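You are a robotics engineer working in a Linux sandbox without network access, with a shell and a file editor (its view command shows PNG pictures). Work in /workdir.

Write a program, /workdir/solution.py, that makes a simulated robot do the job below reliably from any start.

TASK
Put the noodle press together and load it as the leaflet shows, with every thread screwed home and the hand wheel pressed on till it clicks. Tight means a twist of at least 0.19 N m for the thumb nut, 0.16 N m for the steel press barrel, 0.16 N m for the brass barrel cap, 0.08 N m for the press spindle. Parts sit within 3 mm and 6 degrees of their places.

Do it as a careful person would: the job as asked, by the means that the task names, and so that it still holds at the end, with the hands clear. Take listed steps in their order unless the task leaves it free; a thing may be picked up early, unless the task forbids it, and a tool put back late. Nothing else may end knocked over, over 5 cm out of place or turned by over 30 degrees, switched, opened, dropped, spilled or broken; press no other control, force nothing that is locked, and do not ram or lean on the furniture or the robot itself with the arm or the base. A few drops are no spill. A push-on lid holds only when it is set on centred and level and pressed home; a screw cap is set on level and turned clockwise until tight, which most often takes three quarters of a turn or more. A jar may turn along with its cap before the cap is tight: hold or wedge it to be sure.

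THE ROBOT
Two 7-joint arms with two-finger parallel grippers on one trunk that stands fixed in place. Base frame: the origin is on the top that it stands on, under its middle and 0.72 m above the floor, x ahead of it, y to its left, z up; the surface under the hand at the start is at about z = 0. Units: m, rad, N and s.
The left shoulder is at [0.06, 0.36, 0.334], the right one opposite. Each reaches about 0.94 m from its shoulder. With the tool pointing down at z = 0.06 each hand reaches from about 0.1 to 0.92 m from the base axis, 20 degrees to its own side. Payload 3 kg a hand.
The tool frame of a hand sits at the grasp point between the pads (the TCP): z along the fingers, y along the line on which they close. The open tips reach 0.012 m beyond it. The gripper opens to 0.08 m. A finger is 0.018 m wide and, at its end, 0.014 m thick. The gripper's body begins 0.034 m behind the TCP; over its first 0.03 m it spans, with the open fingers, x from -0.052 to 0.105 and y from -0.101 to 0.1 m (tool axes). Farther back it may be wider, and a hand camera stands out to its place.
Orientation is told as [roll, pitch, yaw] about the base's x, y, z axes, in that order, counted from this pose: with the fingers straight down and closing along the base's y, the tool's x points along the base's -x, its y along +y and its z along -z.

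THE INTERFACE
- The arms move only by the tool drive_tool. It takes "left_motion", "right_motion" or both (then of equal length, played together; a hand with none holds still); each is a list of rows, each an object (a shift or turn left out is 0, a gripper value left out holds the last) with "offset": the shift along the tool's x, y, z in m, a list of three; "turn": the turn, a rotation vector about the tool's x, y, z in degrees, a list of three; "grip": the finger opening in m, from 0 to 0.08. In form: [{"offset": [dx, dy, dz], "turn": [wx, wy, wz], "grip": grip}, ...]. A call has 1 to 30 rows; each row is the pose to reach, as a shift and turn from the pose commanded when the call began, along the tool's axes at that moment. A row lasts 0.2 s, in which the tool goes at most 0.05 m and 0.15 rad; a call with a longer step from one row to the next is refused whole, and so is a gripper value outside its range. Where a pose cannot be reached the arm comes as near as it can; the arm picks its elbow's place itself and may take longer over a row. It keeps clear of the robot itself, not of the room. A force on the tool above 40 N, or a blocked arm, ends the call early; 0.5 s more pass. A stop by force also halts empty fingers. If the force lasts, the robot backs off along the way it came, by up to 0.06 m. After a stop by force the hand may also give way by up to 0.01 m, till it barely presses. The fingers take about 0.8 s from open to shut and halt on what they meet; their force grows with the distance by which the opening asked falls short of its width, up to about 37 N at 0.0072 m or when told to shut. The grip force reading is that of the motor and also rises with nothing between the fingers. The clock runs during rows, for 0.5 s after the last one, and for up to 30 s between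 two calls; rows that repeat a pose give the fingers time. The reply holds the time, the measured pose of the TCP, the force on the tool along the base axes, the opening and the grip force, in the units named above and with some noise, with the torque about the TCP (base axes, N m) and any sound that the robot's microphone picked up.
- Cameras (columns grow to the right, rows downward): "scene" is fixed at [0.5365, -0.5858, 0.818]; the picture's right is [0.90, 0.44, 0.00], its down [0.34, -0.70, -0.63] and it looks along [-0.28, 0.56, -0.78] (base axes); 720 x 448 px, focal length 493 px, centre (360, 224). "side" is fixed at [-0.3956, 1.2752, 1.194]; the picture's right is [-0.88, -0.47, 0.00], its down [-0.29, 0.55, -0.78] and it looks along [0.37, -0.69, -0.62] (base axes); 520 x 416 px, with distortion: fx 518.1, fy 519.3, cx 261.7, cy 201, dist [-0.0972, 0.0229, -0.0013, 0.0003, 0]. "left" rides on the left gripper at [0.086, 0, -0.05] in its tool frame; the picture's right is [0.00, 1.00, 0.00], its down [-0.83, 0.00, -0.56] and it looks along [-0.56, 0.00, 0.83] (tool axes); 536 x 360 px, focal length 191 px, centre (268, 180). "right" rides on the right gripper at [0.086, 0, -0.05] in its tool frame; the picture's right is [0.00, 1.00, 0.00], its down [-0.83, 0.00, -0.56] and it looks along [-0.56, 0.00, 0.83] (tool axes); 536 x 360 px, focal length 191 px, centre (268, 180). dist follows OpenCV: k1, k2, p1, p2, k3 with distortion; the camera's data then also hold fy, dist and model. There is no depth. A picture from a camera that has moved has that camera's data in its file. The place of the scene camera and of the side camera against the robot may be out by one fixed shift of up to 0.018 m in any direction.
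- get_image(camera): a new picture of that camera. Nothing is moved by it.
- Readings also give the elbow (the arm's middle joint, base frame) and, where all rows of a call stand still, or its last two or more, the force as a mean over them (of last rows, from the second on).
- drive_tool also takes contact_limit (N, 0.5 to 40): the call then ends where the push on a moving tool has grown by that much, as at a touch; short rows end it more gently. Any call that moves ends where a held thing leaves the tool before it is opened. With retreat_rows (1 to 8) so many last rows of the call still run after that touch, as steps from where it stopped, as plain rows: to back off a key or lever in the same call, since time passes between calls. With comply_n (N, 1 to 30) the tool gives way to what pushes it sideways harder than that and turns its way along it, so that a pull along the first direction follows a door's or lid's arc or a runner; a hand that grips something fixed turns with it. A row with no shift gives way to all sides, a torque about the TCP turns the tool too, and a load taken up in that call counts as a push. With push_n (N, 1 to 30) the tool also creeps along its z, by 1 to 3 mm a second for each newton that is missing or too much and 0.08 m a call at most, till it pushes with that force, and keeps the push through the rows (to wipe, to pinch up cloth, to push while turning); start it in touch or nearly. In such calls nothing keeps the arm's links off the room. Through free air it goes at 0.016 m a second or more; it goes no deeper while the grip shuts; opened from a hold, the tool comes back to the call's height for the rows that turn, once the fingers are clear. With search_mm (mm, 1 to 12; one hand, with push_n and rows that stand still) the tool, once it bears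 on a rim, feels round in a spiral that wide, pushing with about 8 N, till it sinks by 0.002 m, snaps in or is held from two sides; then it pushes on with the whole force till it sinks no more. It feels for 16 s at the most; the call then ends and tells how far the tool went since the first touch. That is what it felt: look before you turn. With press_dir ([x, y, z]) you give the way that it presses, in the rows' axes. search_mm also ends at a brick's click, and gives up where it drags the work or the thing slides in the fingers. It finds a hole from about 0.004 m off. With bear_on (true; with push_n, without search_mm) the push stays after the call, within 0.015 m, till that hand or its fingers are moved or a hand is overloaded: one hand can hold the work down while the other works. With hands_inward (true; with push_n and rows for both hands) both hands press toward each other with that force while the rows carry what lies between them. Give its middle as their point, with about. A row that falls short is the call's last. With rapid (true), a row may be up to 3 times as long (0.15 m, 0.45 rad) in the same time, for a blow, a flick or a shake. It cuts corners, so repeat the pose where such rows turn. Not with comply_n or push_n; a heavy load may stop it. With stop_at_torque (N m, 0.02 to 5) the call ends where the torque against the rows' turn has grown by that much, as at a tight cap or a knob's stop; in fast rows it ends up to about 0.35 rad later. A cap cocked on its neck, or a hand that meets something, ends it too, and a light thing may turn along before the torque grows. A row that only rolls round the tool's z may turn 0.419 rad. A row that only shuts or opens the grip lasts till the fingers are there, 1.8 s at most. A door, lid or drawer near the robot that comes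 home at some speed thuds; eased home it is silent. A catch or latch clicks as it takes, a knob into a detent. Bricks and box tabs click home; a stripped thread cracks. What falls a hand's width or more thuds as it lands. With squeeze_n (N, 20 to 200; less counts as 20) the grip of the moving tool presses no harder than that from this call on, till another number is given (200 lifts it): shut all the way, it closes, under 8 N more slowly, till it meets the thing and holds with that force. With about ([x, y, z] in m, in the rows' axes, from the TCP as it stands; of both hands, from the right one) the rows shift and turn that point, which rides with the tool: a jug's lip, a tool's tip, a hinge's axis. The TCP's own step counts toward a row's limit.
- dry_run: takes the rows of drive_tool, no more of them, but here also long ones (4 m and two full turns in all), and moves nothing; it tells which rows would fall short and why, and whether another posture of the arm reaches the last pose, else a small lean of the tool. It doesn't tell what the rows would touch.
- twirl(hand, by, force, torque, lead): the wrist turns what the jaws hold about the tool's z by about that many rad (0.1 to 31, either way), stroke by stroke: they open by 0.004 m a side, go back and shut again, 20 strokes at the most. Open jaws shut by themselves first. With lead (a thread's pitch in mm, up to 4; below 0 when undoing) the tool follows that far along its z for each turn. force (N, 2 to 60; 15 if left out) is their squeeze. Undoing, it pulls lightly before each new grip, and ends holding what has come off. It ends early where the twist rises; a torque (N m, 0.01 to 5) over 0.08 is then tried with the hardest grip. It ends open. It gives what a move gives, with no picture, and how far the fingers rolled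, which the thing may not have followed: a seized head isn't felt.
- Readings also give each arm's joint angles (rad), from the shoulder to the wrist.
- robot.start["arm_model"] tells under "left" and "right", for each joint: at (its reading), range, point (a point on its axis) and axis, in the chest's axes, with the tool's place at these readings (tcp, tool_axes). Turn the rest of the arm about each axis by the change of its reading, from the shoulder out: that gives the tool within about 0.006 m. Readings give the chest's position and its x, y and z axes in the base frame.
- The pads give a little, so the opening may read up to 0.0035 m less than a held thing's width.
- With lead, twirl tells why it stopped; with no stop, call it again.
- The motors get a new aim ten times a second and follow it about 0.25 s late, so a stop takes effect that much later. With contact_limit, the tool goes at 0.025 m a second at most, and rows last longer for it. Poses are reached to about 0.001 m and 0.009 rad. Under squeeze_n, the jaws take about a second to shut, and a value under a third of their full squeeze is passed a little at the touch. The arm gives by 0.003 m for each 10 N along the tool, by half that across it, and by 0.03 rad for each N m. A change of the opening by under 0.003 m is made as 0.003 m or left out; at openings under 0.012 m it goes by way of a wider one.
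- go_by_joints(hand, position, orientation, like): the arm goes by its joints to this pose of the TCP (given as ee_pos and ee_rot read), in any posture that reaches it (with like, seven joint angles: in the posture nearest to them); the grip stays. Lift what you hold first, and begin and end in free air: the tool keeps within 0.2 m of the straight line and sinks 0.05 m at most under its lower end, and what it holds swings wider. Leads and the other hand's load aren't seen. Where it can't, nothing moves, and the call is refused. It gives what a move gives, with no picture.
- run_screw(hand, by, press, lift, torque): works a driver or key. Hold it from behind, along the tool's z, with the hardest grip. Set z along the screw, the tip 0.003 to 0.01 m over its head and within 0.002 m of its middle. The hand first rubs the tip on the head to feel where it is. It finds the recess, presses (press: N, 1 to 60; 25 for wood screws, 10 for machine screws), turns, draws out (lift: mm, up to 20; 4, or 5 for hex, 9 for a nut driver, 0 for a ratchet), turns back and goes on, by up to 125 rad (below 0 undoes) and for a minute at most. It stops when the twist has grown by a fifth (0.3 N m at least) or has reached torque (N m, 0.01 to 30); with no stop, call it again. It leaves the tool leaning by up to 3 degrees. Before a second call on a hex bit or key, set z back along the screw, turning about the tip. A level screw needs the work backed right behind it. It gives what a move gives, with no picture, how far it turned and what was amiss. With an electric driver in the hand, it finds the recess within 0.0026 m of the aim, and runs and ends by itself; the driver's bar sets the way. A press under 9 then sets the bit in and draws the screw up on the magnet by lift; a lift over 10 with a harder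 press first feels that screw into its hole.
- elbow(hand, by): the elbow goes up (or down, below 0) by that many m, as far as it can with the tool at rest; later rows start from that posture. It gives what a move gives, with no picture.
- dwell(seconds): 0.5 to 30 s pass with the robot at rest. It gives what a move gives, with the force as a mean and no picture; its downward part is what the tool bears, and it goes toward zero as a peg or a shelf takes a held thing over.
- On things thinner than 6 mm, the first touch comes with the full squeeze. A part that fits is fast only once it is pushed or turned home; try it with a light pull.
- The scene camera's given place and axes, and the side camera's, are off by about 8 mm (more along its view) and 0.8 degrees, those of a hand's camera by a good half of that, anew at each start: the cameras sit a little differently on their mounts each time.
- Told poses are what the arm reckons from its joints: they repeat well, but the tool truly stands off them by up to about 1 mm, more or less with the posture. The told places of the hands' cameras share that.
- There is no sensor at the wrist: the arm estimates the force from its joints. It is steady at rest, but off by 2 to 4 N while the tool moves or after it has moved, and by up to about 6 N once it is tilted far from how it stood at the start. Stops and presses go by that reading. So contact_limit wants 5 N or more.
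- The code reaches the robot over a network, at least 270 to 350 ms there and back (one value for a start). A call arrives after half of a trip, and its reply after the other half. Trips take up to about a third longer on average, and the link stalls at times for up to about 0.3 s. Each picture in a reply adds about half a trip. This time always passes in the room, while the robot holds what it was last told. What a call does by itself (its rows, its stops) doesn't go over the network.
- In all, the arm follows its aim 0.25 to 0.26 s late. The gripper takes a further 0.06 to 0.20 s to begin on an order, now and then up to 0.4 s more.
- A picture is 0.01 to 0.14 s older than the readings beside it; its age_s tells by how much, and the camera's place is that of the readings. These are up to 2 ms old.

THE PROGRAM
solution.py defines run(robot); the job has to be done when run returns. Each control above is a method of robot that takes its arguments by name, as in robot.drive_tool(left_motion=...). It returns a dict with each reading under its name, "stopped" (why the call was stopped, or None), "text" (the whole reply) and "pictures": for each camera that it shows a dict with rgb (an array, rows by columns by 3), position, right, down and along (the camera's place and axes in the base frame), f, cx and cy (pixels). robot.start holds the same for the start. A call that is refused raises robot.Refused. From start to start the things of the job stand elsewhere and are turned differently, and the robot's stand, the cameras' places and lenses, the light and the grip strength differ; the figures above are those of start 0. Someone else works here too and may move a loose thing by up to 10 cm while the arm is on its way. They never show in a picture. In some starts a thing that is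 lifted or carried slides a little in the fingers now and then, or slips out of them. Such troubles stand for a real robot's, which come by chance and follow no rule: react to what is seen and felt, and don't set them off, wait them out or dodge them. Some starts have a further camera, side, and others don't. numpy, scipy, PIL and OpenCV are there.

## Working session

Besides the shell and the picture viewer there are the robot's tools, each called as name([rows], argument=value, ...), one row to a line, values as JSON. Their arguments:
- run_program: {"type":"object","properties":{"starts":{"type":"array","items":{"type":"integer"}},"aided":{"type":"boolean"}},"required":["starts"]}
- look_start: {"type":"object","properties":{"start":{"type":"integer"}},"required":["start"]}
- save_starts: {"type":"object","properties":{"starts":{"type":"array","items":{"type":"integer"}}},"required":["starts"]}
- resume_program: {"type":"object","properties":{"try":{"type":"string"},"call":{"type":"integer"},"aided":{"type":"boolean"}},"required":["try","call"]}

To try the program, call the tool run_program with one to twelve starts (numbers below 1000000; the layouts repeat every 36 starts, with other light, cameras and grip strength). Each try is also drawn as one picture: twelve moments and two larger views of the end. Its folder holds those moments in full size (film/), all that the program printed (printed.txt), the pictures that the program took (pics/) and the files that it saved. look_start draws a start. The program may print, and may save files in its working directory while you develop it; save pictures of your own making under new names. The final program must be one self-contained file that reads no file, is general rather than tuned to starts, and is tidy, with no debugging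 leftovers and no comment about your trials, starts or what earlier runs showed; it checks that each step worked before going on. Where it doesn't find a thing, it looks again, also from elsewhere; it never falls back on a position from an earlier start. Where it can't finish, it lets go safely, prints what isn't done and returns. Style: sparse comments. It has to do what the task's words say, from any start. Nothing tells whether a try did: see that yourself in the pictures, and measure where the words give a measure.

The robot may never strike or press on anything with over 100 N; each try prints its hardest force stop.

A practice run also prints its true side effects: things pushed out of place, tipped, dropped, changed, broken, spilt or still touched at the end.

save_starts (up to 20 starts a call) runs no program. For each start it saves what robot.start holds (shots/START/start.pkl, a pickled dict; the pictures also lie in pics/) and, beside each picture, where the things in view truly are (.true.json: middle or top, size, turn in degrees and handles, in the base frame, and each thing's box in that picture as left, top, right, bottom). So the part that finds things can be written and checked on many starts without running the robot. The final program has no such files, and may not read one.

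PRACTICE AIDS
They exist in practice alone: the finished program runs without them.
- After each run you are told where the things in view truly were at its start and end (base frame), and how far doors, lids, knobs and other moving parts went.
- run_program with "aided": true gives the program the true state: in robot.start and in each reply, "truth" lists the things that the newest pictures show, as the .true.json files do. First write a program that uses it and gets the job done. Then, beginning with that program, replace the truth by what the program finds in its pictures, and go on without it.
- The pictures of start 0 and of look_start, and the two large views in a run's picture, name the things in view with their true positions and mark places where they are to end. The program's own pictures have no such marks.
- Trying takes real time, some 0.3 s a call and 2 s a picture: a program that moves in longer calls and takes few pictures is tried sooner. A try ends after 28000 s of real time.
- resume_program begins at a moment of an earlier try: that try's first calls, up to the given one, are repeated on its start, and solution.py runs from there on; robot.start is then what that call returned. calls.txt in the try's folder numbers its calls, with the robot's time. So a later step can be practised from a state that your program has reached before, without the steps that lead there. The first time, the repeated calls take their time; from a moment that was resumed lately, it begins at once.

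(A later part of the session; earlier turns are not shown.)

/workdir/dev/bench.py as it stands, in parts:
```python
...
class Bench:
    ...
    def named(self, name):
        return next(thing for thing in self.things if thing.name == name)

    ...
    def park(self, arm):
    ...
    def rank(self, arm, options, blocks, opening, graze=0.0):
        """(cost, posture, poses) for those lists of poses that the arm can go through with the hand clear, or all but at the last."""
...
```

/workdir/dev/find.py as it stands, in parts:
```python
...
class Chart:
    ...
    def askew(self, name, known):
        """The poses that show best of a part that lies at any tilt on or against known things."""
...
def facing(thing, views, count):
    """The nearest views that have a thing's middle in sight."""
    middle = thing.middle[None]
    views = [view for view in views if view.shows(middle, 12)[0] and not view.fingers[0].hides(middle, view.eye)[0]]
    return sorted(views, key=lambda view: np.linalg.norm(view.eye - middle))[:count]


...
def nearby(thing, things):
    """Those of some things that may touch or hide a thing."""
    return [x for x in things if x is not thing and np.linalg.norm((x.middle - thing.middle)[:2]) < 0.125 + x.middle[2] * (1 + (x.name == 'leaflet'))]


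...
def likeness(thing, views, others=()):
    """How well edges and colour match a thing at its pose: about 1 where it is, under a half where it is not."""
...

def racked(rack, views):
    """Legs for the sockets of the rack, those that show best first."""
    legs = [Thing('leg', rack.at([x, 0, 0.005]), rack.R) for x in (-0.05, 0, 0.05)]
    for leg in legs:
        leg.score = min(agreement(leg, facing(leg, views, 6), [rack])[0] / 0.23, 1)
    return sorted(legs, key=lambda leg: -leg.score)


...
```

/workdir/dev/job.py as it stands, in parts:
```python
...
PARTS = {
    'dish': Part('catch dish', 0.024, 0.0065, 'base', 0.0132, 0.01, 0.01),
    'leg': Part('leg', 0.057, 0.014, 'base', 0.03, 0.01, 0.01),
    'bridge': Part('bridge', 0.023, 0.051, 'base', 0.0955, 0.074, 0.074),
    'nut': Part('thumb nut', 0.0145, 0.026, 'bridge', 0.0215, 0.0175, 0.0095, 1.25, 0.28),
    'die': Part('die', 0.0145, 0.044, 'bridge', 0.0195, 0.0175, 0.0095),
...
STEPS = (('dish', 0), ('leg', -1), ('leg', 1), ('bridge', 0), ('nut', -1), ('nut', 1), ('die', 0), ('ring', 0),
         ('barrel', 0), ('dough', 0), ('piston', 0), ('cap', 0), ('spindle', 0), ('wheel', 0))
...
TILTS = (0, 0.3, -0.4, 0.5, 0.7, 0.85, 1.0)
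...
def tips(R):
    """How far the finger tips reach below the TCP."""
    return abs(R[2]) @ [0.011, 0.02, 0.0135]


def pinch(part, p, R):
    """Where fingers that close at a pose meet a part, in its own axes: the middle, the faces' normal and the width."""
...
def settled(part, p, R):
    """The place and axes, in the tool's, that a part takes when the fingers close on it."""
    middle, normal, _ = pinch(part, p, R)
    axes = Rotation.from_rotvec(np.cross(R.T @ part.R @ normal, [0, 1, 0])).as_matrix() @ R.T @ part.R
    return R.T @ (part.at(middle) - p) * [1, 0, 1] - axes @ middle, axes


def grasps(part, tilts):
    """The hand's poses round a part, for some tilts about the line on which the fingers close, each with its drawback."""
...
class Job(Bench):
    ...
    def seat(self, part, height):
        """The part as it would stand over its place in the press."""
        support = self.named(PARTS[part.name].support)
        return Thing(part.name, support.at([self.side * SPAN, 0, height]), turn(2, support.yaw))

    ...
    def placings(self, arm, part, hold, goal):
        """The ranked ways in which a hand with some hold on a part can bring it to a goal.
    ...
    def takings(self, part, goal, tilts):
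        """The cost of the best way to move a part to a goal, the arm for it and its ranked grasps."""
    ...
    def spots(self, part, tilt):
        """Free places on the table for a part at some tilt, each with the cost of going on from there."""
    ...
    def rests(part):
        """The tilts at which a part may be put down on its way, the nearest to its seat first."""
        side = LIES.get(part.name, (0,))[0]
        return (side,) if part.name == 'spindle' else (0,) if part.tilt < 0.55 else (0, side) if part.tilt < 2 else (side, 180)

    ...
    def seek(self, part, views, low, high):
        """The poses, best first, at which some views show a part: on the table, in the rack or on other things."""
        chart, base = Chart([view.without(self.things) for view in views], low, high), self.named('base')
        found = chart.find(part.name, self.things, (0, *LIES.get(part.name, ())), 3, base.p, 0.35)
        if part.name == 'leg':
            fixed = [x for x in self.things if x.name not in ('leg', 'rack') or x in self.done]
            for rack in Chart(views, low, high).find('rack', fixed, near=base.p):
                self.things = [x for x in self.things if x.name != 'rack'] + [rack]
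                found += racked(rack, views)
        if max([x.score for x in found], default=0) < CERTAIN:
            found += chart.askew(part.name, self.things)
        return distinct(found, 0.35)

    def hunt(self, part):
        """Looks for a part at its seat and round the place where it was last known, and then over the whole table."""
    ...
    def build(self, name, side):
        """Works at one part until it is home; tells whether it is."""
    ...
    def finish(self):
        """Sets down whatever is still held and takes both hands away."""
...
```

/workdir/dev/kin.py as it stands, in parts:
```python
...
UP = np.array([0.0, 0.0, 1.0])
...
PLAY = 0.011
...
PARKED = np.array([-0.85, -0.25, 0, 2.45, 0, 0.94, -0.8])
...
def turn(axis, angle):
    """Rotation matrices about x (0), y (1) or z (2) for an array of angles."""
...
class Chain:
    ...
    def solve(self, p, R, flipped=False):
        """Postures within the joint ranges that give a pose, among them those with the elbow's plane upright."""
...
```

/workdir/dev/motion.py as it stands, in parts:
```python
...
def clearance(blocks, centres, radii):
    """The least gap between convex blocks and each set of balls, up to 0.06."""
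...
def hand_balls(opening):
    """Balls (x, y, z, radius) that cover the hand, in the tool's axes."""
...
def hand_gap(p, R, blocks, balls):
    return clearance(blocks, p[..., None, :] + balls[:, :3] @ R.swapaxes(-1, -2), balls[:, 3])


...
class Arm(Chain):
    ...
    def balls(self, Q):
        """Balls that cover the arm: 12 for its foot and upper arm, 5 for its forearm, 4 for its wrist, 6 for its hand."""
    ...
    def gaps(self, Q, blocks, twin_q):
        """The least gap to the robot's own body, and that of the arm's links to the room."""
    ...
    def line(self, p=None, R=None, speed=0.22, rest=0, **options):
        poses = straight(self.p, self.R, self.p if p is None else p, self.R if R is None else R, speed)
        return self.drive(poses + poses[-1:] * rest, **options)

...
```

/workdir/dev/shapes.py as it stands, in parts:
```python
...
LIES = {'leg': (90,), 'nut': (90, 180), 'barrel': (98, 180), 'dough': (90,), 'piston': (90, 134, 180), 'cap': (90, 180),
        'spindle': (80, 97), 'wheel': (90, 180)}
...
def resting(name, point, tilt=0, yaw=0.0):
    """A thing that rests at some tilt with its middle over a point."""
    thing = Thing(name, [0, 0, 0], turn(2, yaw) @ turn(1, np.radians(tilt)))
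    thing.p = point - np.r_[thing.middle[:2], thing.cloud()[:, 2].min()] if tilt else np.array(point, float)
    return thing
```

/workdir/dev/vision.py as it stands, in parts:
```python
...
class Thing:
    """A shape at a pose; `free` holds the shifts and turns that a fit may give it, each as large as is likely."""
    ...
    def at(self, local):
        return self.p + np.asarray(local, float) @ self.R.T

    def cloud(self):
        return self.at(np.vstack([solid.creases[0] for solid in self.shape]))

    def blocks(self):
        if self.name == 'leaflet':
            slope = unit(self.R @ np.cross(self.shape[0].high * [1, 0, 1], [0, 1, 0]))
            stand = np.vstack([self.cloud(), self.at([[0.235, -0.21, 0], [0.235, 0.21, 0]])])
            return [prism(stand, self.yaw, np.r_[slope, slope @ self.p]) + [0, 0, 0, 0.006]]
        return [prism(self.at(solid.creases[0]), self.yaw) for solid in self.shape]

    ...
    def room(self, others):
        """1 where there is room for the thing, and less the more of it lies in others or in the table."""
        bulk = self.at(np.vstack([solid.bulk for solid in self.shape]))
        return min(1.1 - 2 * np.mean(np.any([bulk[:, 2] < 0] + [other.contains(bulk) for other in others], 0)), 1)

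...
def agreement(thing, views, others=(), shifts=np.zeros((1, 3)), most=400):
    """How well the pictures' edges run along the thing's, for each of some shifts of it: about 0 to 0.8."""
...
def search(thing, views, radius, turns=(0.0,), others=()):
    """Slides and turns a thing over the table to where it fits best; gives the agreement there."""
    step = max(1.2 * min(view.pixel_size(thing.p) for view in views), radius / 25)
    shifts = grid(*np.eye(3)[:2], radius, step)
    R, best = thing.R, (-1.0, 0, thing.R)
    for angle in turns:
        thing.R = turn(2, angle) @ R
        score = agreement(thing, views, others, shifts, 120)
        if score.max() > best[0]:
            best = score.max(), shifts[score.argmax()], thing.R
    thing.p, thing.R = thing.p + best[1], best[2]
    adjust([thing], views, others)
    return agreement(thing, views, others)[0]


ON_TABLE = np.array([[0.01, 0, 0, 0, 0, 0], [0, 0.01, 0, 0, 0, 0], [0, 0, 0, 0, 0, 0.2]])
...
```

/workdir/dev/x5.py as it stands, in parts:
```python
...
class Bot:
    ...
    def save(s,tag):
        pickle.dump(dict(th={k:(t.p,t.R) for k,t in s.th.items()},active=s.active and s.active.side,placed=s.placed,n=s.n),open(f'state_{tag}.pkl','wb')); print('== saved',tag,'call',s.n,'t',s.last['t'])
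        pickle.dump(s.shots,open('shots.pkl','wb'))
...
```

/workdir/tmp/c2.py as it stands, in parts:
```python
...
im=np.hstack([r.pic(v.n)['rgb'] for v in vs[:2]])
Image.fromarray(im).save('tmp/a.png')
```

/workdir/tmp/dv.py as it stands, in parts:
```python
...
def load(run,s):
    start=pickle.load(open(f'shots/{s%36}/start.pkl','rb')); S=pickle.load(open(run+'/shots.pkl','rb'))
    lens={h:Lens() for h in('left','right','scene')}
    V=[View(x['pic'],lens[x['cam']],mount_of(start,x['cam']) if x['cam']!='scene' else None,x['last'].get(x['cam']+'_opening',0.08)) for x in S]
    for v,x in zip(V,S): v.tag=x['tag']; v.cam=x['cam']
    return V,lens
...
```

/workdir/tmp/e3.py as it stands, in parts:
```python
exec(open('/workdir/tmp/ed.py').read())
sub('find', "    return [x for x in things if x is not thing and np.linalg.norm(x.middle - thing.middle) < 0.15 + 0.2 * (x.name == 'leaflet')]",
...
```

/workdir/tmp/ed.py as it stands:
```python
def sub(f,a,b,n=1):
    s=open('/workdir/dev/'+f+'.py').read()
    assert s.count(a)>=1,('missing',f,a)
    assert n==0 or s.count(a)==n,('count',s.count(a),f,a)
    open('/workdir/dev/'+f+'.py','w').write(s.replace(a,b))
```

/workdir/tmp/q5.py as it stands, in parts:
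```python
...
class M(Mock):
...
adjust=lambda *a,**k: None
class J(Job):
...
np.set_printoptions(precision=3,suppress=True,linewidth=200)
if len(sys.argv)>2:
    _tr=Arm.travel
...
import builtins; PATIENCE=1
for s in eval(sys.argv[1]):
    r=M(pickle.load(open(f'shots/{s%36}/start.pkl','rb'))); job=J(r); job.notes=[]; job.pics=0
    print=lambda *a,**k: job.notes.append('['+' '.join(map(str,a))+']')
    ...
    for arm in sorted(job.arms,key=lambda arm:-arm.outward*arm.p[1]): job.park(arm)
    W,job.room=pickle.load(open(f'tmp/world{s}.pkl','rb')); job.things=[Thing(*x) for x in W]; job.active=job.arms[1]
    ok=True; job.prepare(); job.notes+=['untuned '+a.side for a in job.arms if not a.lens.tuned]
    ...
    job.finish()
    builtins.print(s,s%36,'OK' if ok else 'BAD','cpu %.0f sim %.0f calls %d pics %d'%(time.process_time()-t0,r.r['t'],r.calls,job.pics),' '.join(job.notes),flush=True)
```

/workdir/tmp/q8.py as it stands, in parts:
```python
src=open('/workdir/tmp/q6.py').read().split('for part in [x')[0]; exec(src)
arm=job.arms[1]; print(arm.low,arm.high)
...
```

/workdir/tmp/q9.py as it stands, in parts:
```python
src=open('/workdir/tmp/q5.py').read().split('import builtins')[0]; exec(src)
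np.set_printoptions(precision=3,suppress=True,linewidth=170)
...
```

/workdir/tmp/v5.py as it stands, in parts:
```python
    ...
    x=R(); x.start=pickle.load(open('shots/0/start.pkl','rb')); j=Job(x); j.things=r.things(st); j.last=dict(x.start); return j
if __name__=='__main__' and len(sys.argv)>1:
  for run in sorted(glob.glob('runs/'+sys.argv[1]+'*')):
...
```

```bash
cd /workdir && cat tmp/mock.py && cat > tmp/e1.py <<'E'
exec(open('/workdir/tmp/ed.py').read())
sub('find','''def racked(rack, views):''','''def orient(leg, views, others):
    """Turns a lying leg end for end if its thread shows better that way."""
    poses = (leg.p, leg.R), (leg.at([0, 0, leg.shape[0].high[2]]), leg.R @ turn(0, np.pi))
    leg.p, leg.R = max(poses, key=lambda pose: agreement(
        Thing('leg', *pose, leg.shape[1:]), views, [*others, Thing('leg', *pose, leg.shape[:1])])[0])


def racked(rack, views):''')
sub('job','''            found += chart.askew(part.name, self.things)
''','''            found += chart.askew(part.name, self.things)
        for leg in [x for x in found if x.name == 'leg' and x.lying]:
            orient(leg, facing(leg, chart.views, 4), nearby(leg, self.things))
''')
sub('bench','''        adjust([thing], views, others)
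        return likeness(thing, views, others)''','''        adjust([thing], views, others)
        if thing.name == 'leg' and thing.lying:
            orient(thing, views, others)
        return likeness(thing, views, others)''')
E
python3 tmp/e1.py
cat > tmp/q6.py <<'E'
# planner stress: a part dropped at a random place and rest.  args: seeds [v] [name]
import sys
src=open('/workdir/tmp/q5.py').read(); exec(src[:src.index('for s in eval(sys.argv[1]):')].replace('len(sys.argv)>2',"'v' in sys.argv"))
PATIENCE=2
ONLY=[a for a in sys.argv[2:] if a in PARTS]
def case(seed):
    rng=np.random.default_rng(seed); s=36+rng.integers(36)
    r=M(pickle.load(open(f'shots/{s%36}/start.pkl','rb'))); job=J(r); job.notes=[]; job.pics=0
    for arm in job.arms: arm.line(np.r_[min(arm.p[0],0.58) if arm.p[2]>0.29 else arm.p[0],arm.p[1],max(arm.p[2],0.37)])
    for arm in sorted(job.arms,key=lambda arm:-arm.outward*arm.p[1]): job.park(arm)
    W,job.room=pickle.load(open(f'tmp/world{s}.pkl','rb')); job.things=[Thing(*x) for x in W]; job.active=job.arms[1]
    ks=[k for k,x in enumerate(STEPS) if not ONLY or x[0] in ONLY]; k=ks[rng.integers(len(ks))]
    for name,side in STEPS[:k]:
        job.side=side; part=[x for x in job.things if x.name==name and x not in job.done][0]
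        g=job.seat(part,PARTS[name].home); part.p,part.R=g.p,g.R; job.done.append(part)
    name,side=STEPS[k]; job.side=side
    part=[x for x in job.things if x.name==name and x not in job.done][0]; seat=job.seat(part,0).p; origin=part.p.copy()
    tilts=(0,)*(name not in('leg','spindle'))+LIES.get(name,())
    for _ in range(1000):
        f=rng.uniform(0,1)**1.5; xy=(origin*(1-f)+seat*f)[:2]+rng.normal(0,0.05,2); tilt=tilts[rng.integers(len(tilts))]
        g=resting(name,np.r_[xy,0],tilt,rng.uniform(0,6.3))
        feet=np.array([[0.06,0.36],[0.06,-0.36]])
        if xy[0]>-0.03 and clearance(job.blocks(part),g.cloud(),0)>0.001 and np.linalg.norm(feet-xy,axis=1).min()>0.11: break
    part.p,part.R=g.p,g.R
    for x in job.things:
        if x.name==name and x is not part and x not in job.done: x.sure=False
    return job,part,s,k,tilt
if __name__=='__main__':
  for seed in eval(sys.argv[1]):
    t0=time.process_time(); job,part,s,k,tilt=case(seed); at=part.middle[:2]*1000
    print=lambda *a,**k: job.notes.append('['+' '.join(map(str,a))[-22:]+']')
    ok=job.build(*STEPS[k]); job.finish()
    builtins.print(seed,'w',s,'OK ' if ok else 'BAD',part.name,tilt,at.round(),'cpu %.0f'%(time.process_time()-t0),' '.join(job.notes)[:130],flush=True)
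E
export OMP_NUM_THREADS=1; (timeout 560 python3 tmp/q6.py "range(0,400,2)" > tmp/q6a.txt 2>&1 &) ; timeout 560 python3 tmp/q6.py "range(1,400,2)" > tmp/q6b.txt 2>&1; cat tmp/q6a.txt tmp/q6b.txt | awk '{n[$5" "$6]++; if ($4=="BAD") b[$5" "$6]++} END {for (k in n) print k, b[k]+0"/"n[k]}' | sort | column -c 160; grep -h BAD tmp/q6a.txt tmp/q6b.txt | cut -c1-150
```

```text
# kinematic stand-in robot for offline smoke tests
import copy
class Mock:
    class Refused(Exception): pass
    def __init__(s,start):
        s.start=start; s.r={k:v for k,v in start.items() if k!='pictures'}; s.ch={h:Chain(h,start) for h in('left','right')}; s.r['text']=''; s.r['stopped']=None; s.rows=0
    def pose(s,h): return np.array(s.r[h+'_ee_pos']),Rotation.from_euler('xyz',s.r[h+'_ee_rot']).as_matrix()@DOWN
    def follow(s,h,rows,check):
        p0,R0=s.pose(h); q=np.array(s.r[h+'_joint angles']); pp,RR=p0,R0; out=None
        for row in rows:
            p=p0+R0@np.array(row.get('offset',[0,0,0.])); R=R0@Rotation.from_rotvec(row.get('turn',[0,0,0]),degrees=True).as_matrix()
            if check: assert np.linalg.norm(p-pp)<=0.05 and angle_between(R,RR)<=(0.419 if np.linalg.norm(p-pp)<1e-9 and R[:,2]@RR[:,2]>0.99999 else 0.15),(np.linalg.norm(p-pp),angle_between(R,RR))
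            if np.linalg.norm(p-pp)>1e-6 or angle_between(R,RR)>1e-5:
                Q=s.ch[h].solve(p,R)
                if not len(Q): return out,False
                c=np.linalg.norm((Q-q)*[.3,1,.3,1,1,1,1],axis=1)+0.6*(abs(Q[:,2])+0.5*abs(Q[:,4])); 
                if abs(Q[c.argmin()]-q)[3:].max()>1.0: return out,False
                q=Q[c.argmin()]
            pp,RR=p,R; out=p,R,q
        return out,True
    def dry_run(s,left_motion=None,right_motion=None):
        h='left' if left_motion else 'right'
        return dict(text='every row is in reach' if s.follow(h,left_motion or right_motion,False)[1] else 'short')
    def drive_tool(s,left_motion=None,right_motion=None,**k):
        h='left' if left_motion else 'right'; rows=left_motion or right_motion; assert len(rows)<=30
        out,ok=s.follow(h,rows,True); s.r=dict(s.r); s.r['t']+=0.2*len(rows)+0.85
        if out: s.r[h+'_ee_pos']=out[0]; s.r[h+'_ee_rot']=Rotation.from_matrix(out[1]@DOWN).as_euler('xyz'); s.r[h+'_joint angles']=out[2]
        if 'grip' in rows[-1]: s.r[h+'_opening']=max(rows[-1]['grip'],0.024)
        s.r['text']='' if ok else 'mock fell short'
        return s.r
    def twirl(s,**k): return dict(s.r,stopped='torque')
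    def get_image(s,camera):
        pic=dict(s.start['pictures'][camera]); p,R=s.pose(camera); R0=Rotation.from_euler('xyz',s.start[camera+'_ee_rot']).as_matrix()@DOWN
        pic['position']=p+R@R0.T@(np.array(pic['position'])-s.start[camera+'_ee_pos'])
        for k in('right','down','along'): pic[k]=R@R0.T@np.array(pic[k])
        pic['rgb']=pic['rgb']*0+100
        return dict(pictures={camera:pic})
8 w 61 BAD nut 90 [ 251. -180.] cpu 27 [ take it where it lies] [ take it where it lies] [ take it where it lies]
48 w 40 BAD nut 180 [312. 264.] cpu 234 r relay nut 180 r relay nut 180 r relay nut 180 r relay nut 180 r relay nut 180 r relay nut 180 r relay nut 18
56 w 49 BAD piston 134 [412.  19.] cpu 11 [ take it where it lies] [ take it where it lies] [ take it where it lies]
37 w 41 BAD dough 0 [ 232. -373.] cpu 8 [ take it where it lies] [ take it where it lies] [ take it where it lies]
63 w 52 BAD ring 0 [ 232. -306.] cpu 13 [ take it where it lies] [ take it where it lies] [ take it where it lies]
67 w 64 BAD nut 180 [398. 290.] cpu 287 r relay nut 180 r relay nut 180 r relay nut 180 r relay nut 180 r relay nut 180 r relay nut 180 r relay nut 18bash: column: command not found
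```

```bash
cd /workdir && cat tmp/q6a.txt tmp/q6b.txt | sort -n | cut -c1-125
```

```text
0 w 66 OK  barrel 0 [ 362. -282.] cpu 2 l
1 w 53 OK  ring 0 [ 201. -121.] cpu 5 l relay ring 0 l
2 w 66 OK  bridge 0 [ 394. -139.] cpu 1 r
3 w 65 OK  leg 90 [378. -18.] cpu 3 r relay leg 0 l
4 w 62 OK  wheel 90 [ 362. -200.] cpu 5 r relay wheel 0 r
5 w 60 OK  cap 0 [ 208. -147.] cpu 2 l
6 w 52 OK  ring 0 [  87. -481.] cpu 7 r relay ring 0 l
7 w 70 OK  barrel 0 [ 293. -464.] cpu 5 r relay barrel 0 r
8 w 61 BAD nut 90 [ 251. -180.] cpu 27 [ take it where it lies] [ take it where it lies] [ take it where it lies]
9 w 51 OK  spindle 97 [315. 129.] cpu 34 r relay spindle 80 r
10 w 63 OK  wheel 90 [410. -55.] cpu 16 r relay wheel 90 l relay wheel 0 r
11 w 40 OK  leg 90 [316. 184.] cpu 5 r relay leg 90 l relay leg 0 r
12 w 58 OK  bridge 0 [421. 123.] cpu 1 r
13 w 68 OK  spindle 80 [403. -51.] cpu 2 r
14 w 41 OK  cap 90 [ 113. -595.] cpu 5 r relay cap 0 l
15 w 69 OK  dough 0 [ 224. -132.] cpu 1 l
16 w 55 OK  ring 0 [ 289. -159.] cpu 1 l
17 w 62 OK  cap 0 [ 272. -260.] cpu 1 l
18 w 68 OK  nut 180 [425.  12.] cpu 16 r relay nut 90 r relay nut 0 r
19 w 57 OK  nut 0 [286. 155.] cpu 1 r
20 w 68 OK  bridge 0 [142.  21.] cpu 1 l
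21 w 46 OK  piston 90 [149. 142.] cpu 4 r relay piston 0 r
22 w 63 OK  nut 0 [230. 264.] cpu 6 r relay nut 0 r
23 w 37 OK  dough 0 [ 272. -169.] cpu 1 l
24 w 49 OK  nut 90 [336. -94.] cpu 11 l relay nut 90 l relay nut 0 l
25 w 54 OK  leg 90 [231.  93.] cpu 6 r relay leg 90 l relay leg 0 l
26 w 67 OK  die 0 [ 235. -180.] cpu 1 l
27 w 36 OK  dough 0 [ 178. -215.] cpu 5 l relay dough 0 r
28 w 59 OK  cap 0 [222.  42.] cpu 1 r
29 w 69 OK  dish 0 [207. -12.] cpu 2 l
30 w 39 OK  bridge 0 [412.  74.] cpu 1 r
31 w 55 OK  spindle 80 [147. 166.] cpu 3 r
32 w 67 OK  leg 90 [335. -92.] cpu 3 l relay leg 0 l
33 w 67 OK  die 0 [ 188. -232.] cpu 5 r relay die 0 l
34 w 38 OK  dish 0 [ 208. -162.] cpu 2 r
35 w 39 OK  nut 0 [232. 189.] cpu 1 r
36 w 49 OK  leg 90 [406.  48.] cpu 7 l relay leg 90 r relay leg 0 l
37 w 41 BAD dough 0 [ 232. -373.] cpu 8 [ take it where it lies] [ take it where it lies] [ take it where it lies]
38 w 44 OK  die 0 [226. -25.] cpu 1 r
39 w 71 OK  ring 0 [304. -85.] cpu 1 r
40 w 56 OK  piston 90 [215.  74.] cpu 15 r relay piston 90 l relay piston 0 r
41 w 59 OK  wheel 180 [ 269. -193.] cpu 13 r relay wheel 90 l relay wheel 0 l
42 w 39 OK  piston 0 [254. 158.] cpu 2 r
43 w 54 OK  dough 0 [ 194. -221.] cpu 5 l relay dough 0 r
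44 w 60 OK  leg 90 [317. 204.] cpu 6 r relay leg 90 r relay leg 0 r
45 w 69 OK  barrel 180 [ 347. -165.] cpu 8 l relay barrel 98 r relay barrel 0 l
46 w 54 OK  spindle 97 [415. 298.] cpu 34 r relay spindle 80 r
47 w 39 OK  piston 0 [171. -17.] cpu 1 r
48 w 40 BAD nut 180 [312. 264.] cpu 234 r relay nut 180 r relay nut 180 r relay nut 180 r relay nut 180 r relay nut 180 r rel
49 w 37 OK  nut 90 [224. 214.] cpu 10 r relay nut 90 l relay nut 0 r
50 w 64 OK  cap 0 [206. -32.] cpu 1 r
51 w 49 OK  wheel 180 [ 160. -131.] cpu 16 r relay wheel 90 l relay wheel 0 r
52 w 70 OK  barrel 98 [ 257. -398.] cpu 4 r relay barrel 0 r
53 w 63 OK  dish 0 [179.  60.] cpu 2 l
54 w 47 OK  bridge 0 [402.  58.] cpu 1 r
55 w 70 OK  cap 90 [193.  -6.] cpu 17 r relay cap 90 r relay cap 0 r
56 w 49 BAD piston 134 [412.  19.] cpu 11 [ take it where it lies] [ take it where it lies] [ take it where it lies]
57 w 38 OK  dough 0 [ 404. -289.] cpu 1 l
58 w 54 OK  nut 90 [203. -95.] cpu 10 r relay nut 90 r relay nut 0 r
59 w 64 OK  barrel 98 [429. -88.] cpu 10 l relay barrel 98 l relay barrel 0 l
60 w 42 OK  nut 180 [240. 149.] cpu 10 r relay nut 90 l relay nut 0 l
61 w 51 OK  nut 90 [349.  10.] cpu 15 r relay nut 90 r relay nut 0 r
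62 w 52 OK  barrel 0 [ 217. -428.] cpu 4 r relay barrel 0 l
63 w 52 BAD ring 0 [ 232. -306.] cpu 13 [ take it where it lies] [ take it where it lies] [ take it where it lies]
64 w 54 OK  wheel 90 [ 331. -186.] cpu 15 r relay wheel 90 r relay wheel 0 r
65 w 42 OK  dish 0 [ 86. 115.] cpu 2 l
66 w 69 OK  spindle 97 [323. 145.] cpu 31 r relay spindle 80 l
67 w 64 BAD nut 180 [398. 290.] cpu 287 r relay nut 180 r relay nut 180 r relay nut 180 r relay nut 180 r relay nut 180 r rel
68 w 53 OK  die 0 [ 336. -277.] cpu 1 l
69 w 37 OK  barrel 98 [188. -33.] cpu 5 l relay barrel 0 l
70 w 59 OK  nut 180 [199. 264.] cpu 27 l relay nut 180 l relay nut 90 l relay nut 0 l
71 w 70 OK  bridge 0 [416. -97.] cpu 1 r
72 w 70 OK  cap 90 [ 190. -127.] cpu 5 r relay cap 0 r
73 w 65 OK  die 0 [ 349. -207.] cpu 5 l relay die 0 r
75 w 59 OK  leg 90 [366. 186.] cpu 6 l relay leg 90 r relay leg 0 l
77 w 38 OK  cap 180 [ 362. -493.] cpu 16 r relay cap 90 r relay cap 0 l
79 w 39 OK  spindle 97 [222. 233.] cpu 2 l
81 w 38 OK  die 0 [ 366. -521.] cpu 1 r
83 w 62 OK  nut 90 [ 78. 150.] cpu 10 r relay nut 90 r relay nut 0 r
85 w 61 OK  dish 0 [110.  75.] cpu 2 r
87 w 58 OK  ring 0 [406. -43.] cpu 1 r
89 w 66 OK  barrel 98 [ 269. -210.] cpu 4 r relay barrel 0 r
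91 w 62 OK  bridge 0 [436.  47.] cpu 1 r
```

```bash
cd /workdir && cat > tmp/q7.py <<'E'
import sys
src=open('/workdir/tmp/q6.py').read(); exec(src[:src.index("if __name__")])
from PIL import Image
def plot(job,part,extra=()):
    im=np.full((330,400,3),255,np.uint8); c=part.middle[:2]
    px=lambda P: np.round(np.c_[200-(P[:,1]-c[1])*900,165-(P[:,0]-c[0])*900]).astype(np.int32)
    g=np.dstack(np.meshgrid(c[0]+(165-np.arange(330))/900,c[1]+(200-np.arange(400))/900,indexing='ij'))
    for z,col in ((0.002,215),(0.03,170),(0.08,120)):
        P=np.dstack([g,0*g[...,0]+z]).reshape(-1,1,3)
        im[(clearance(job.blocks(part),P,0)<0).reshape(330,400)]=col
    for a in job.arms:
        cs,rs=a.balls(PARKED)
        for cc,rr in zip(cs[0][:8],rs[:8]): cv2.circle(im,tuple(int(v) for v in px(cc[None])[0]),int(rr*900),(0,0,255),1)
    for u in px(part.cloud()): cv2.circle(im,tuple(int(v) for v in u),1,(255,0,0),-1)
    return im
if __name__=='__main__':
  ims=[]
  for seed in eval(sys.argv[1]):
    job,part,s,k,tilt=case(seed); blocks=job.blocks(part)
    G=list(grasps(part,TILTS)); free=[(p,R) for p,R,_ in G if hand_gap(p,R,blocks,hand_balls(pinch(part,p,R)[2]+PLAY))>-0.0025]
    print(seed,part.name,tilt,part.middle,'grasps',len(G),'free',len(free),'reach',[len(job.rank(a,[[(p+0.05*UP,R),(p,R)] for p,R in free],blocks,PARTS[part.name].width+PLAY,0.003)) for a in job.arms],'spots',[[round(x[0],1) for x in job.spots(part,t)[:3]] for t in job.rests(part)])
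    im=plot(job,part); cv2.putText(im,'%d %s'%(seed,part.name),(3,15),0,0.5,(0,0,0)); ims.append(im)
  while len(ims)%3: ims.append(ims[0]*0)
  Image.fromarray(np.vstack([np.hstack(ims[i:i+3]) for i in range(0,len(ims),3)])).save('tmp/a.png')
E
OMP_NUM_THREADS=1 python3 tmp/q7.py "[8,48,56,37,63,67]"
```

```text
8 nut 90 [ 0.251 -0.18   0.013] grasps 14 free 0 reach [0, 0] spots [[np.float64(0.7), np.float64(0.7), np.float64(0.8)], [np.float64(6.7), np.float64(6.7), np.float64(7.1)]]
48 nut 180 [0.312 0.264 0.008] grasps 168 free 107 reach [38, 74] spots [[np.float64(8.6), np.float64(10.0), np.float64(11.0)], [18, 18, 18]]
56 piston 134 [0.412 0.019 0.013] grasps 14 free 0 reach [0, 0] spots [[np.float64(5.8), np.float64(6.4), np.float64(6.6)], [18, 18, 18]]
37 dough 0 [ 0.232 -0.373  0.017] grasps 168 free 30 reach [0, 0] spots [[np.float64(3.5), np.float64(3.5), np.float64(3.5)]]
63 ring 0 [ 0.232 -0.306  0.004] grasps 168 free 33 reach [0, 0] spots [[np.float64(2.3), np.float64(2.3), np.float64(2.3)]]
67 nut 180 [0.398 0.29  0.008] grasps 168 free 31 reach [30, 30] spots [[np.float64(7.2), np.float64(7.8), np.float64(8.3)], [18, 18, 18]]
```

View /workdir/tmp/a.png

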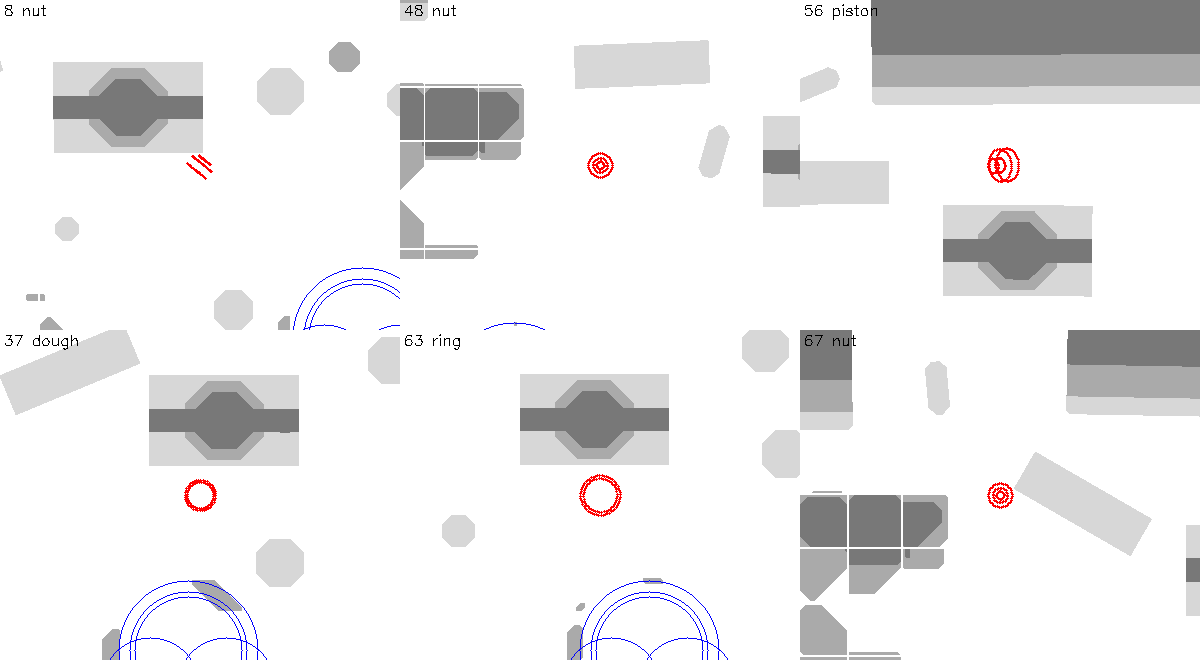

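```bash
cd /workdir && cat > tmp/q8.py <<'E'
import sys
src=open('/workdir/tmp/q6.py').read(); exec(src[:src.index("if __name__")])
job,part,s,k,tilt=case(48)
for later,goal in job.spots(part,90)[:10]:
    w=job.takings(part,goal,TILTS); print(round(later,1),goal.p,np.degrees(np.arctan2(*goal.axis[1::-1])).round(),w[0])
goal=job.spots(part,90)[0][1]
for p,R,d in list(grasps(part,(0.7,0.85,1.0)))[::24]:
    hold=settled(part,p,R); own = turn(2, -np.arctan2(hold[1][2, 1], hold[1][2, 0]) * goal.lying); exact=goal.R @ own @ hold[1].T
    print(p,hold[0],exact[:,2],'z',(goal.p-exact@hold[0])[2],tips(exact),[len(job.placings(a,part,hold,goal)) for a in job.arms])
job,part,s,k,tilt=case(37); blocks=job.blocks(part); a=job.arms[0]
for p,R,_ in grasps(part,TILTS):
    if hand_gap(p,R,blocks,hand_balls(0.045))>-0.0025:
        Q=a.solve(p,R); Q = Q[(abs(Q[:, 2]) < 1.3) & (abs(Q[:, 4]) < 1.45)]
        if len(Q): own,room=a.gaps(Q,blocks,PARKED); print(R[:,0],R[:,2],len(Q),own.max().round(3),room.max().round(3))
E
OMP_NUM_THREADS=1 python3 tmp/q8.py
```

```text
8.6 [ 0.205 -0.005  0.013] 135.0 inf
10.0 [0.205 0.006 0.013] -135.0 inf
11.0 [0.205 0.086 0.013] -135.0 inf
11.1 [0.2   0.073 0.013] 90.0 inf
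11.7 [0.205 0.075 0.013] 135.0 inf
11.9 [0.207 0.08  0.013] 180.0 inf
15.9 [ 0.2   -0.007  0.013] 90.0 inf
[0.312 0.264 0.018] [-0.002 -0.     0.003] [-0.541  0.541 -0.644] z 0.01315 0.0171102028378382 [0, 0]
[0.312 0.264 0.018] [-0.002  0.     0.002] [-0.467  0.467 -0.751] z 0.01315 0.017402100074128755 [0, 0]
[0.312 0.264 0.018] [-0.002 -0.     0.001] [-0.382  0.382 -0.841] z 0.01315 0.017303183659456142 [0, 0]
[-0.715 -0.581 -0.389] [ 0.302  0.246 -0.921] 4 -0.063 0.055
[-0.581  0.715 -0.389] [ 0.246 -0.302 -0.921] 29 -0.039 0.06
[-0.746  0.54  -0.389] [ 0.315 -0.228 -0.921] 27 -0.05 0.06
[-0.86   0.329 -0.389] [ 0.364 -0.139 -0.921] 24 -0.051 0.06
[ 0.553 -0.681  0.479] [ 0.302 -0.372 -0.878] 32 -0.034 0.06
[0.801 0.358 0.479] [ 0.438  0.196 -0.878] 14 -0.058 0.06
[ 0.482 -0.594  0.644] [ 0.406 -0.5   -0.765] 41 -0.04 0.06
[ 0.62  -0.448  0.644] [ 0.522 -0.378 -0.765] 33 -0.044 0.06
[ 0.715 -0.273  0.644] [ 0.602 -0.23  -0.765] 26 -0.082 0.06
[ 0.761 -0.079  0.644] [ 0.641 -0.066 -0.765] 20 -0.107 0.06
[0.755 0.121 0.644] [ 0.636  0.102 -0.765] 15 -0.089 0.06
[0.698 0.312 0.644] [ 0.588  0.263 -0.765] 10 -0.079 0.06
[ 0.416 -0.512  0.751] [ 0.474 -0.583 -0.66 ] 54 -0.048 0.06
[ 0.535 -0.387  0.751] [ 0.609 -0.441 -0.66 ] 34 -0.049 0.06
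[ 0.617 -0.235  0.751] [ 0.702 -0.268 -0.66 ] 25 -0.087 0.06
[ 0.656 -0.068  0.751] [ 0.747 -0.077 -0.66 ] 19 -0.128 0.06
[0.652 0.104 0.751] [ 0.742  0.119 -0.66 ] 14 -0.095 0.06
[ 0.221 -0.493  0.841] [ 0.344 -0.768 -0.54 ] 18 -0.052 0.045
[ 0.341 -0.419  0.841] [ 0.531 -0.653 -0.54 ] 58 -0.056 0.045
[ 0.438 -0.317  0.841] [ 0.682 -0.493 -0.54 ] 34 -0.054 0.045
[ 0.505 -0.193  0.841] [ 0.786 -0.3   -0.54 ] 22 -0.092 0.045
```

```bash
cd /workdir; cat > tmp/q8.py <<'E'
import sys
src=open('/workdir/tmp/q7.py').read(); exec(src[:src.index("if __name__=='__main__':\n  ims")])
s=41
r=M(pickle.load(open(f'shots/{s%36}/start.pkl','rb'))); job=J(r); job.notes=[]; job.pics=0
W,job.room=pickle.load(open(f'tmp/world{s}.pkl','rb')); job.things=[Thing(*x) for x in W]; job.active=job.arms[1]
for t in job.things: print(t.name,t.p,np.degrees(t.yaw).round())
legs=[x for x in job.things if x.name=='leg']
for side in (-1,1):
  job.side=side
  for part in legs:
    blocks=job.blocks(part)
    G=list(grasps(part,TILTS)); free=[(p,R) for p,R,_ in G if hand_gap(p,R,blocks,hand_balls(pinch(part,p,R)[2]+PLAY))>-0.0025]
    print(side,part.p,len(G),len(free),[len(job.rank(a,[[(p+0.05*UP,R),(p,R)] for p,R in free],blocks,0.025,0.003)) for a in job.arms],[round(x[0],1) for x in job.spots(part,0)[:3]])
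  seat=job.seat(part,0.01)
  for a in job.arms:
    for p,R,_ in grasps(seat,(0,)):
        Q=a.solve(p,R); Q2 = Q[(abs(Q[:, 2]) < 1.3) & (abs(Q[:, 4]) < 1.45)]
        print('  seat',side,a.side,p,R[:,0],'hand',hand_gap(p,R,job.blocks(),hand_balls(0.025)).round(3),len(Q),len(Q2),*([x.max().round(3) for x in a.gaps(Q,job.blocks(),PARKED)] if len(Q) else []),*([x.max().round(3) for x in a.gaps(Q2,job.blocks(),PARKED)] if len(Q2) else []))
Image.fromarray(np.hstack([plot(job,job.named('base')),np.array(Image.open(glob.glob('shots/5/pics/*scene.png')[0]).convert('RGB').resize((530,330)))])).save('tmp/a.png')
E
sed -i '1a import glob' tmp/q8.py; OMP_NUM_THREADS=1 python3 tmp/q8.py
```

```text
base [ 0.315 -0.4    0.   ] 90.0
leaflet [ 0.495 -0.441  0.   ] -0.0
leaflet [0.478 0.272 0.   ] 0.0
rack [ 0.372 -0.228  0.   ] 113.0
bridge [ 0.425 -0.441  0.   ] 80.0
dish [ 0.24  -0.258  0.   ] 0.0
ring [ 0.357 -0.75   0.   ] 0.0
cap [ 0.157 -0.462  0.   ] 0.0
die [ 0.294 -0.555  0.   ] 0.0
nut [ 0.105 -0.217  0.   ] 0.0
nut [ 0.101 -0.123  0.   ] 0.0
wheel [ 0.382 -0.586  0.   ] 0.0
piston [ 0.2   -0.645  0.   ] 0.0
dough [ 0.095 -0.551  0.   ] 0.0
barrel [ 0.494 -0.764  0.   ] 0.0
spindle [ 0.484 -0.167  0.006] 31.0
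leg [ 0.353 -0.182  0.005] 113.0
leg [ 0.372 -0.228  0.005] 113.0
-1 [ 0.353 -0.182  0.005] 28 22 [18, 16] []
-1 [ 0.372 -0.228  0.005] 28 23 [17, 16] []
  seat -1 left [ 0.315 -0.468  0.067] [-0. -1.  0.] hand 0.025 0 0
  seat -1 left [ 0.315 -0.468  0.067] [ 1. -0.  0.] hand 0.025 0 0
  seat -1 left [ 0.315 -0.468  0.067] [0. 1. 0.] hand 0.025 0 0
  seat -1 left [ 0.315 -0.468  0.067] [-1.  0.  0.] hand 0.025 0 0
  seat -1 right [ 0.315 -0.468  0.067] [-0. -1.  0.] hand 0.025 36 0 0.058 0.06
  seat -1 right [ 0.315 -0.468  0.067] [ 1. -0.  0.] hand 0.025 32 0 0.059 0.06
  seat -1 right [ 0.315 -0.468  0.067] [0. 1. 0.] hand 0.025 34 0 0.057 0.06
  seat -1 right [ 0.315 -0.468  0.067] [-1.  0.  0.] hand 0.025 40 0 0.059 0.06
1 [ 0.353 -0.182  0.005] 28 22 [18, 16] [np.float64(0.6), np.float64(0.6), np.float64(0.6)]
1 [ 0.372 -0.228  0.005] 28 23 [17, 16] [np.float64(0.6), np.float64(0.6), np.float64(0.6)]
  seat 1 left [ 0.315 -0.332  0.067] [-0. -1.  0.] hand 0.025 22 13 0.058 0.06 0.058 0.06
  seat 1 left [ 0.315 -0.332  0.067] [ 1. -0.  0.] hand 0.025 35 21 0.067 0.06 0.067 0.06
  seat 1 left [ 0.315 -0.332  0.067] [0. 1. 0.] hand 0.025 35 21 0.058 0.06 0.058 0.06
  seat 1 left [ 0.315 -0.332  0.067] [-1.  0.  0.] hand 0.025 35 21 0.052 0.06 0.052 0.06
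  seat 1 right [ 0.315 -0.332  0.067] [-0. -1.  0.] hand 0.025 16 0 0.041 0.06
  seat 1 right [ 0.315 -0.332  0.067] [ 1. -0.  0.] hand 0.025 8 0 -0.013 0.06
  seat 1 right [ 0.315 -0.332  0.067] [0. 1. 0.] hand 0.025 8 0 0.04 0.06
  seat 1 right [ 0.315 -0.332  0.067] [-1.  0.  0.] hand 0.025 16 0 0.042 0.06
```

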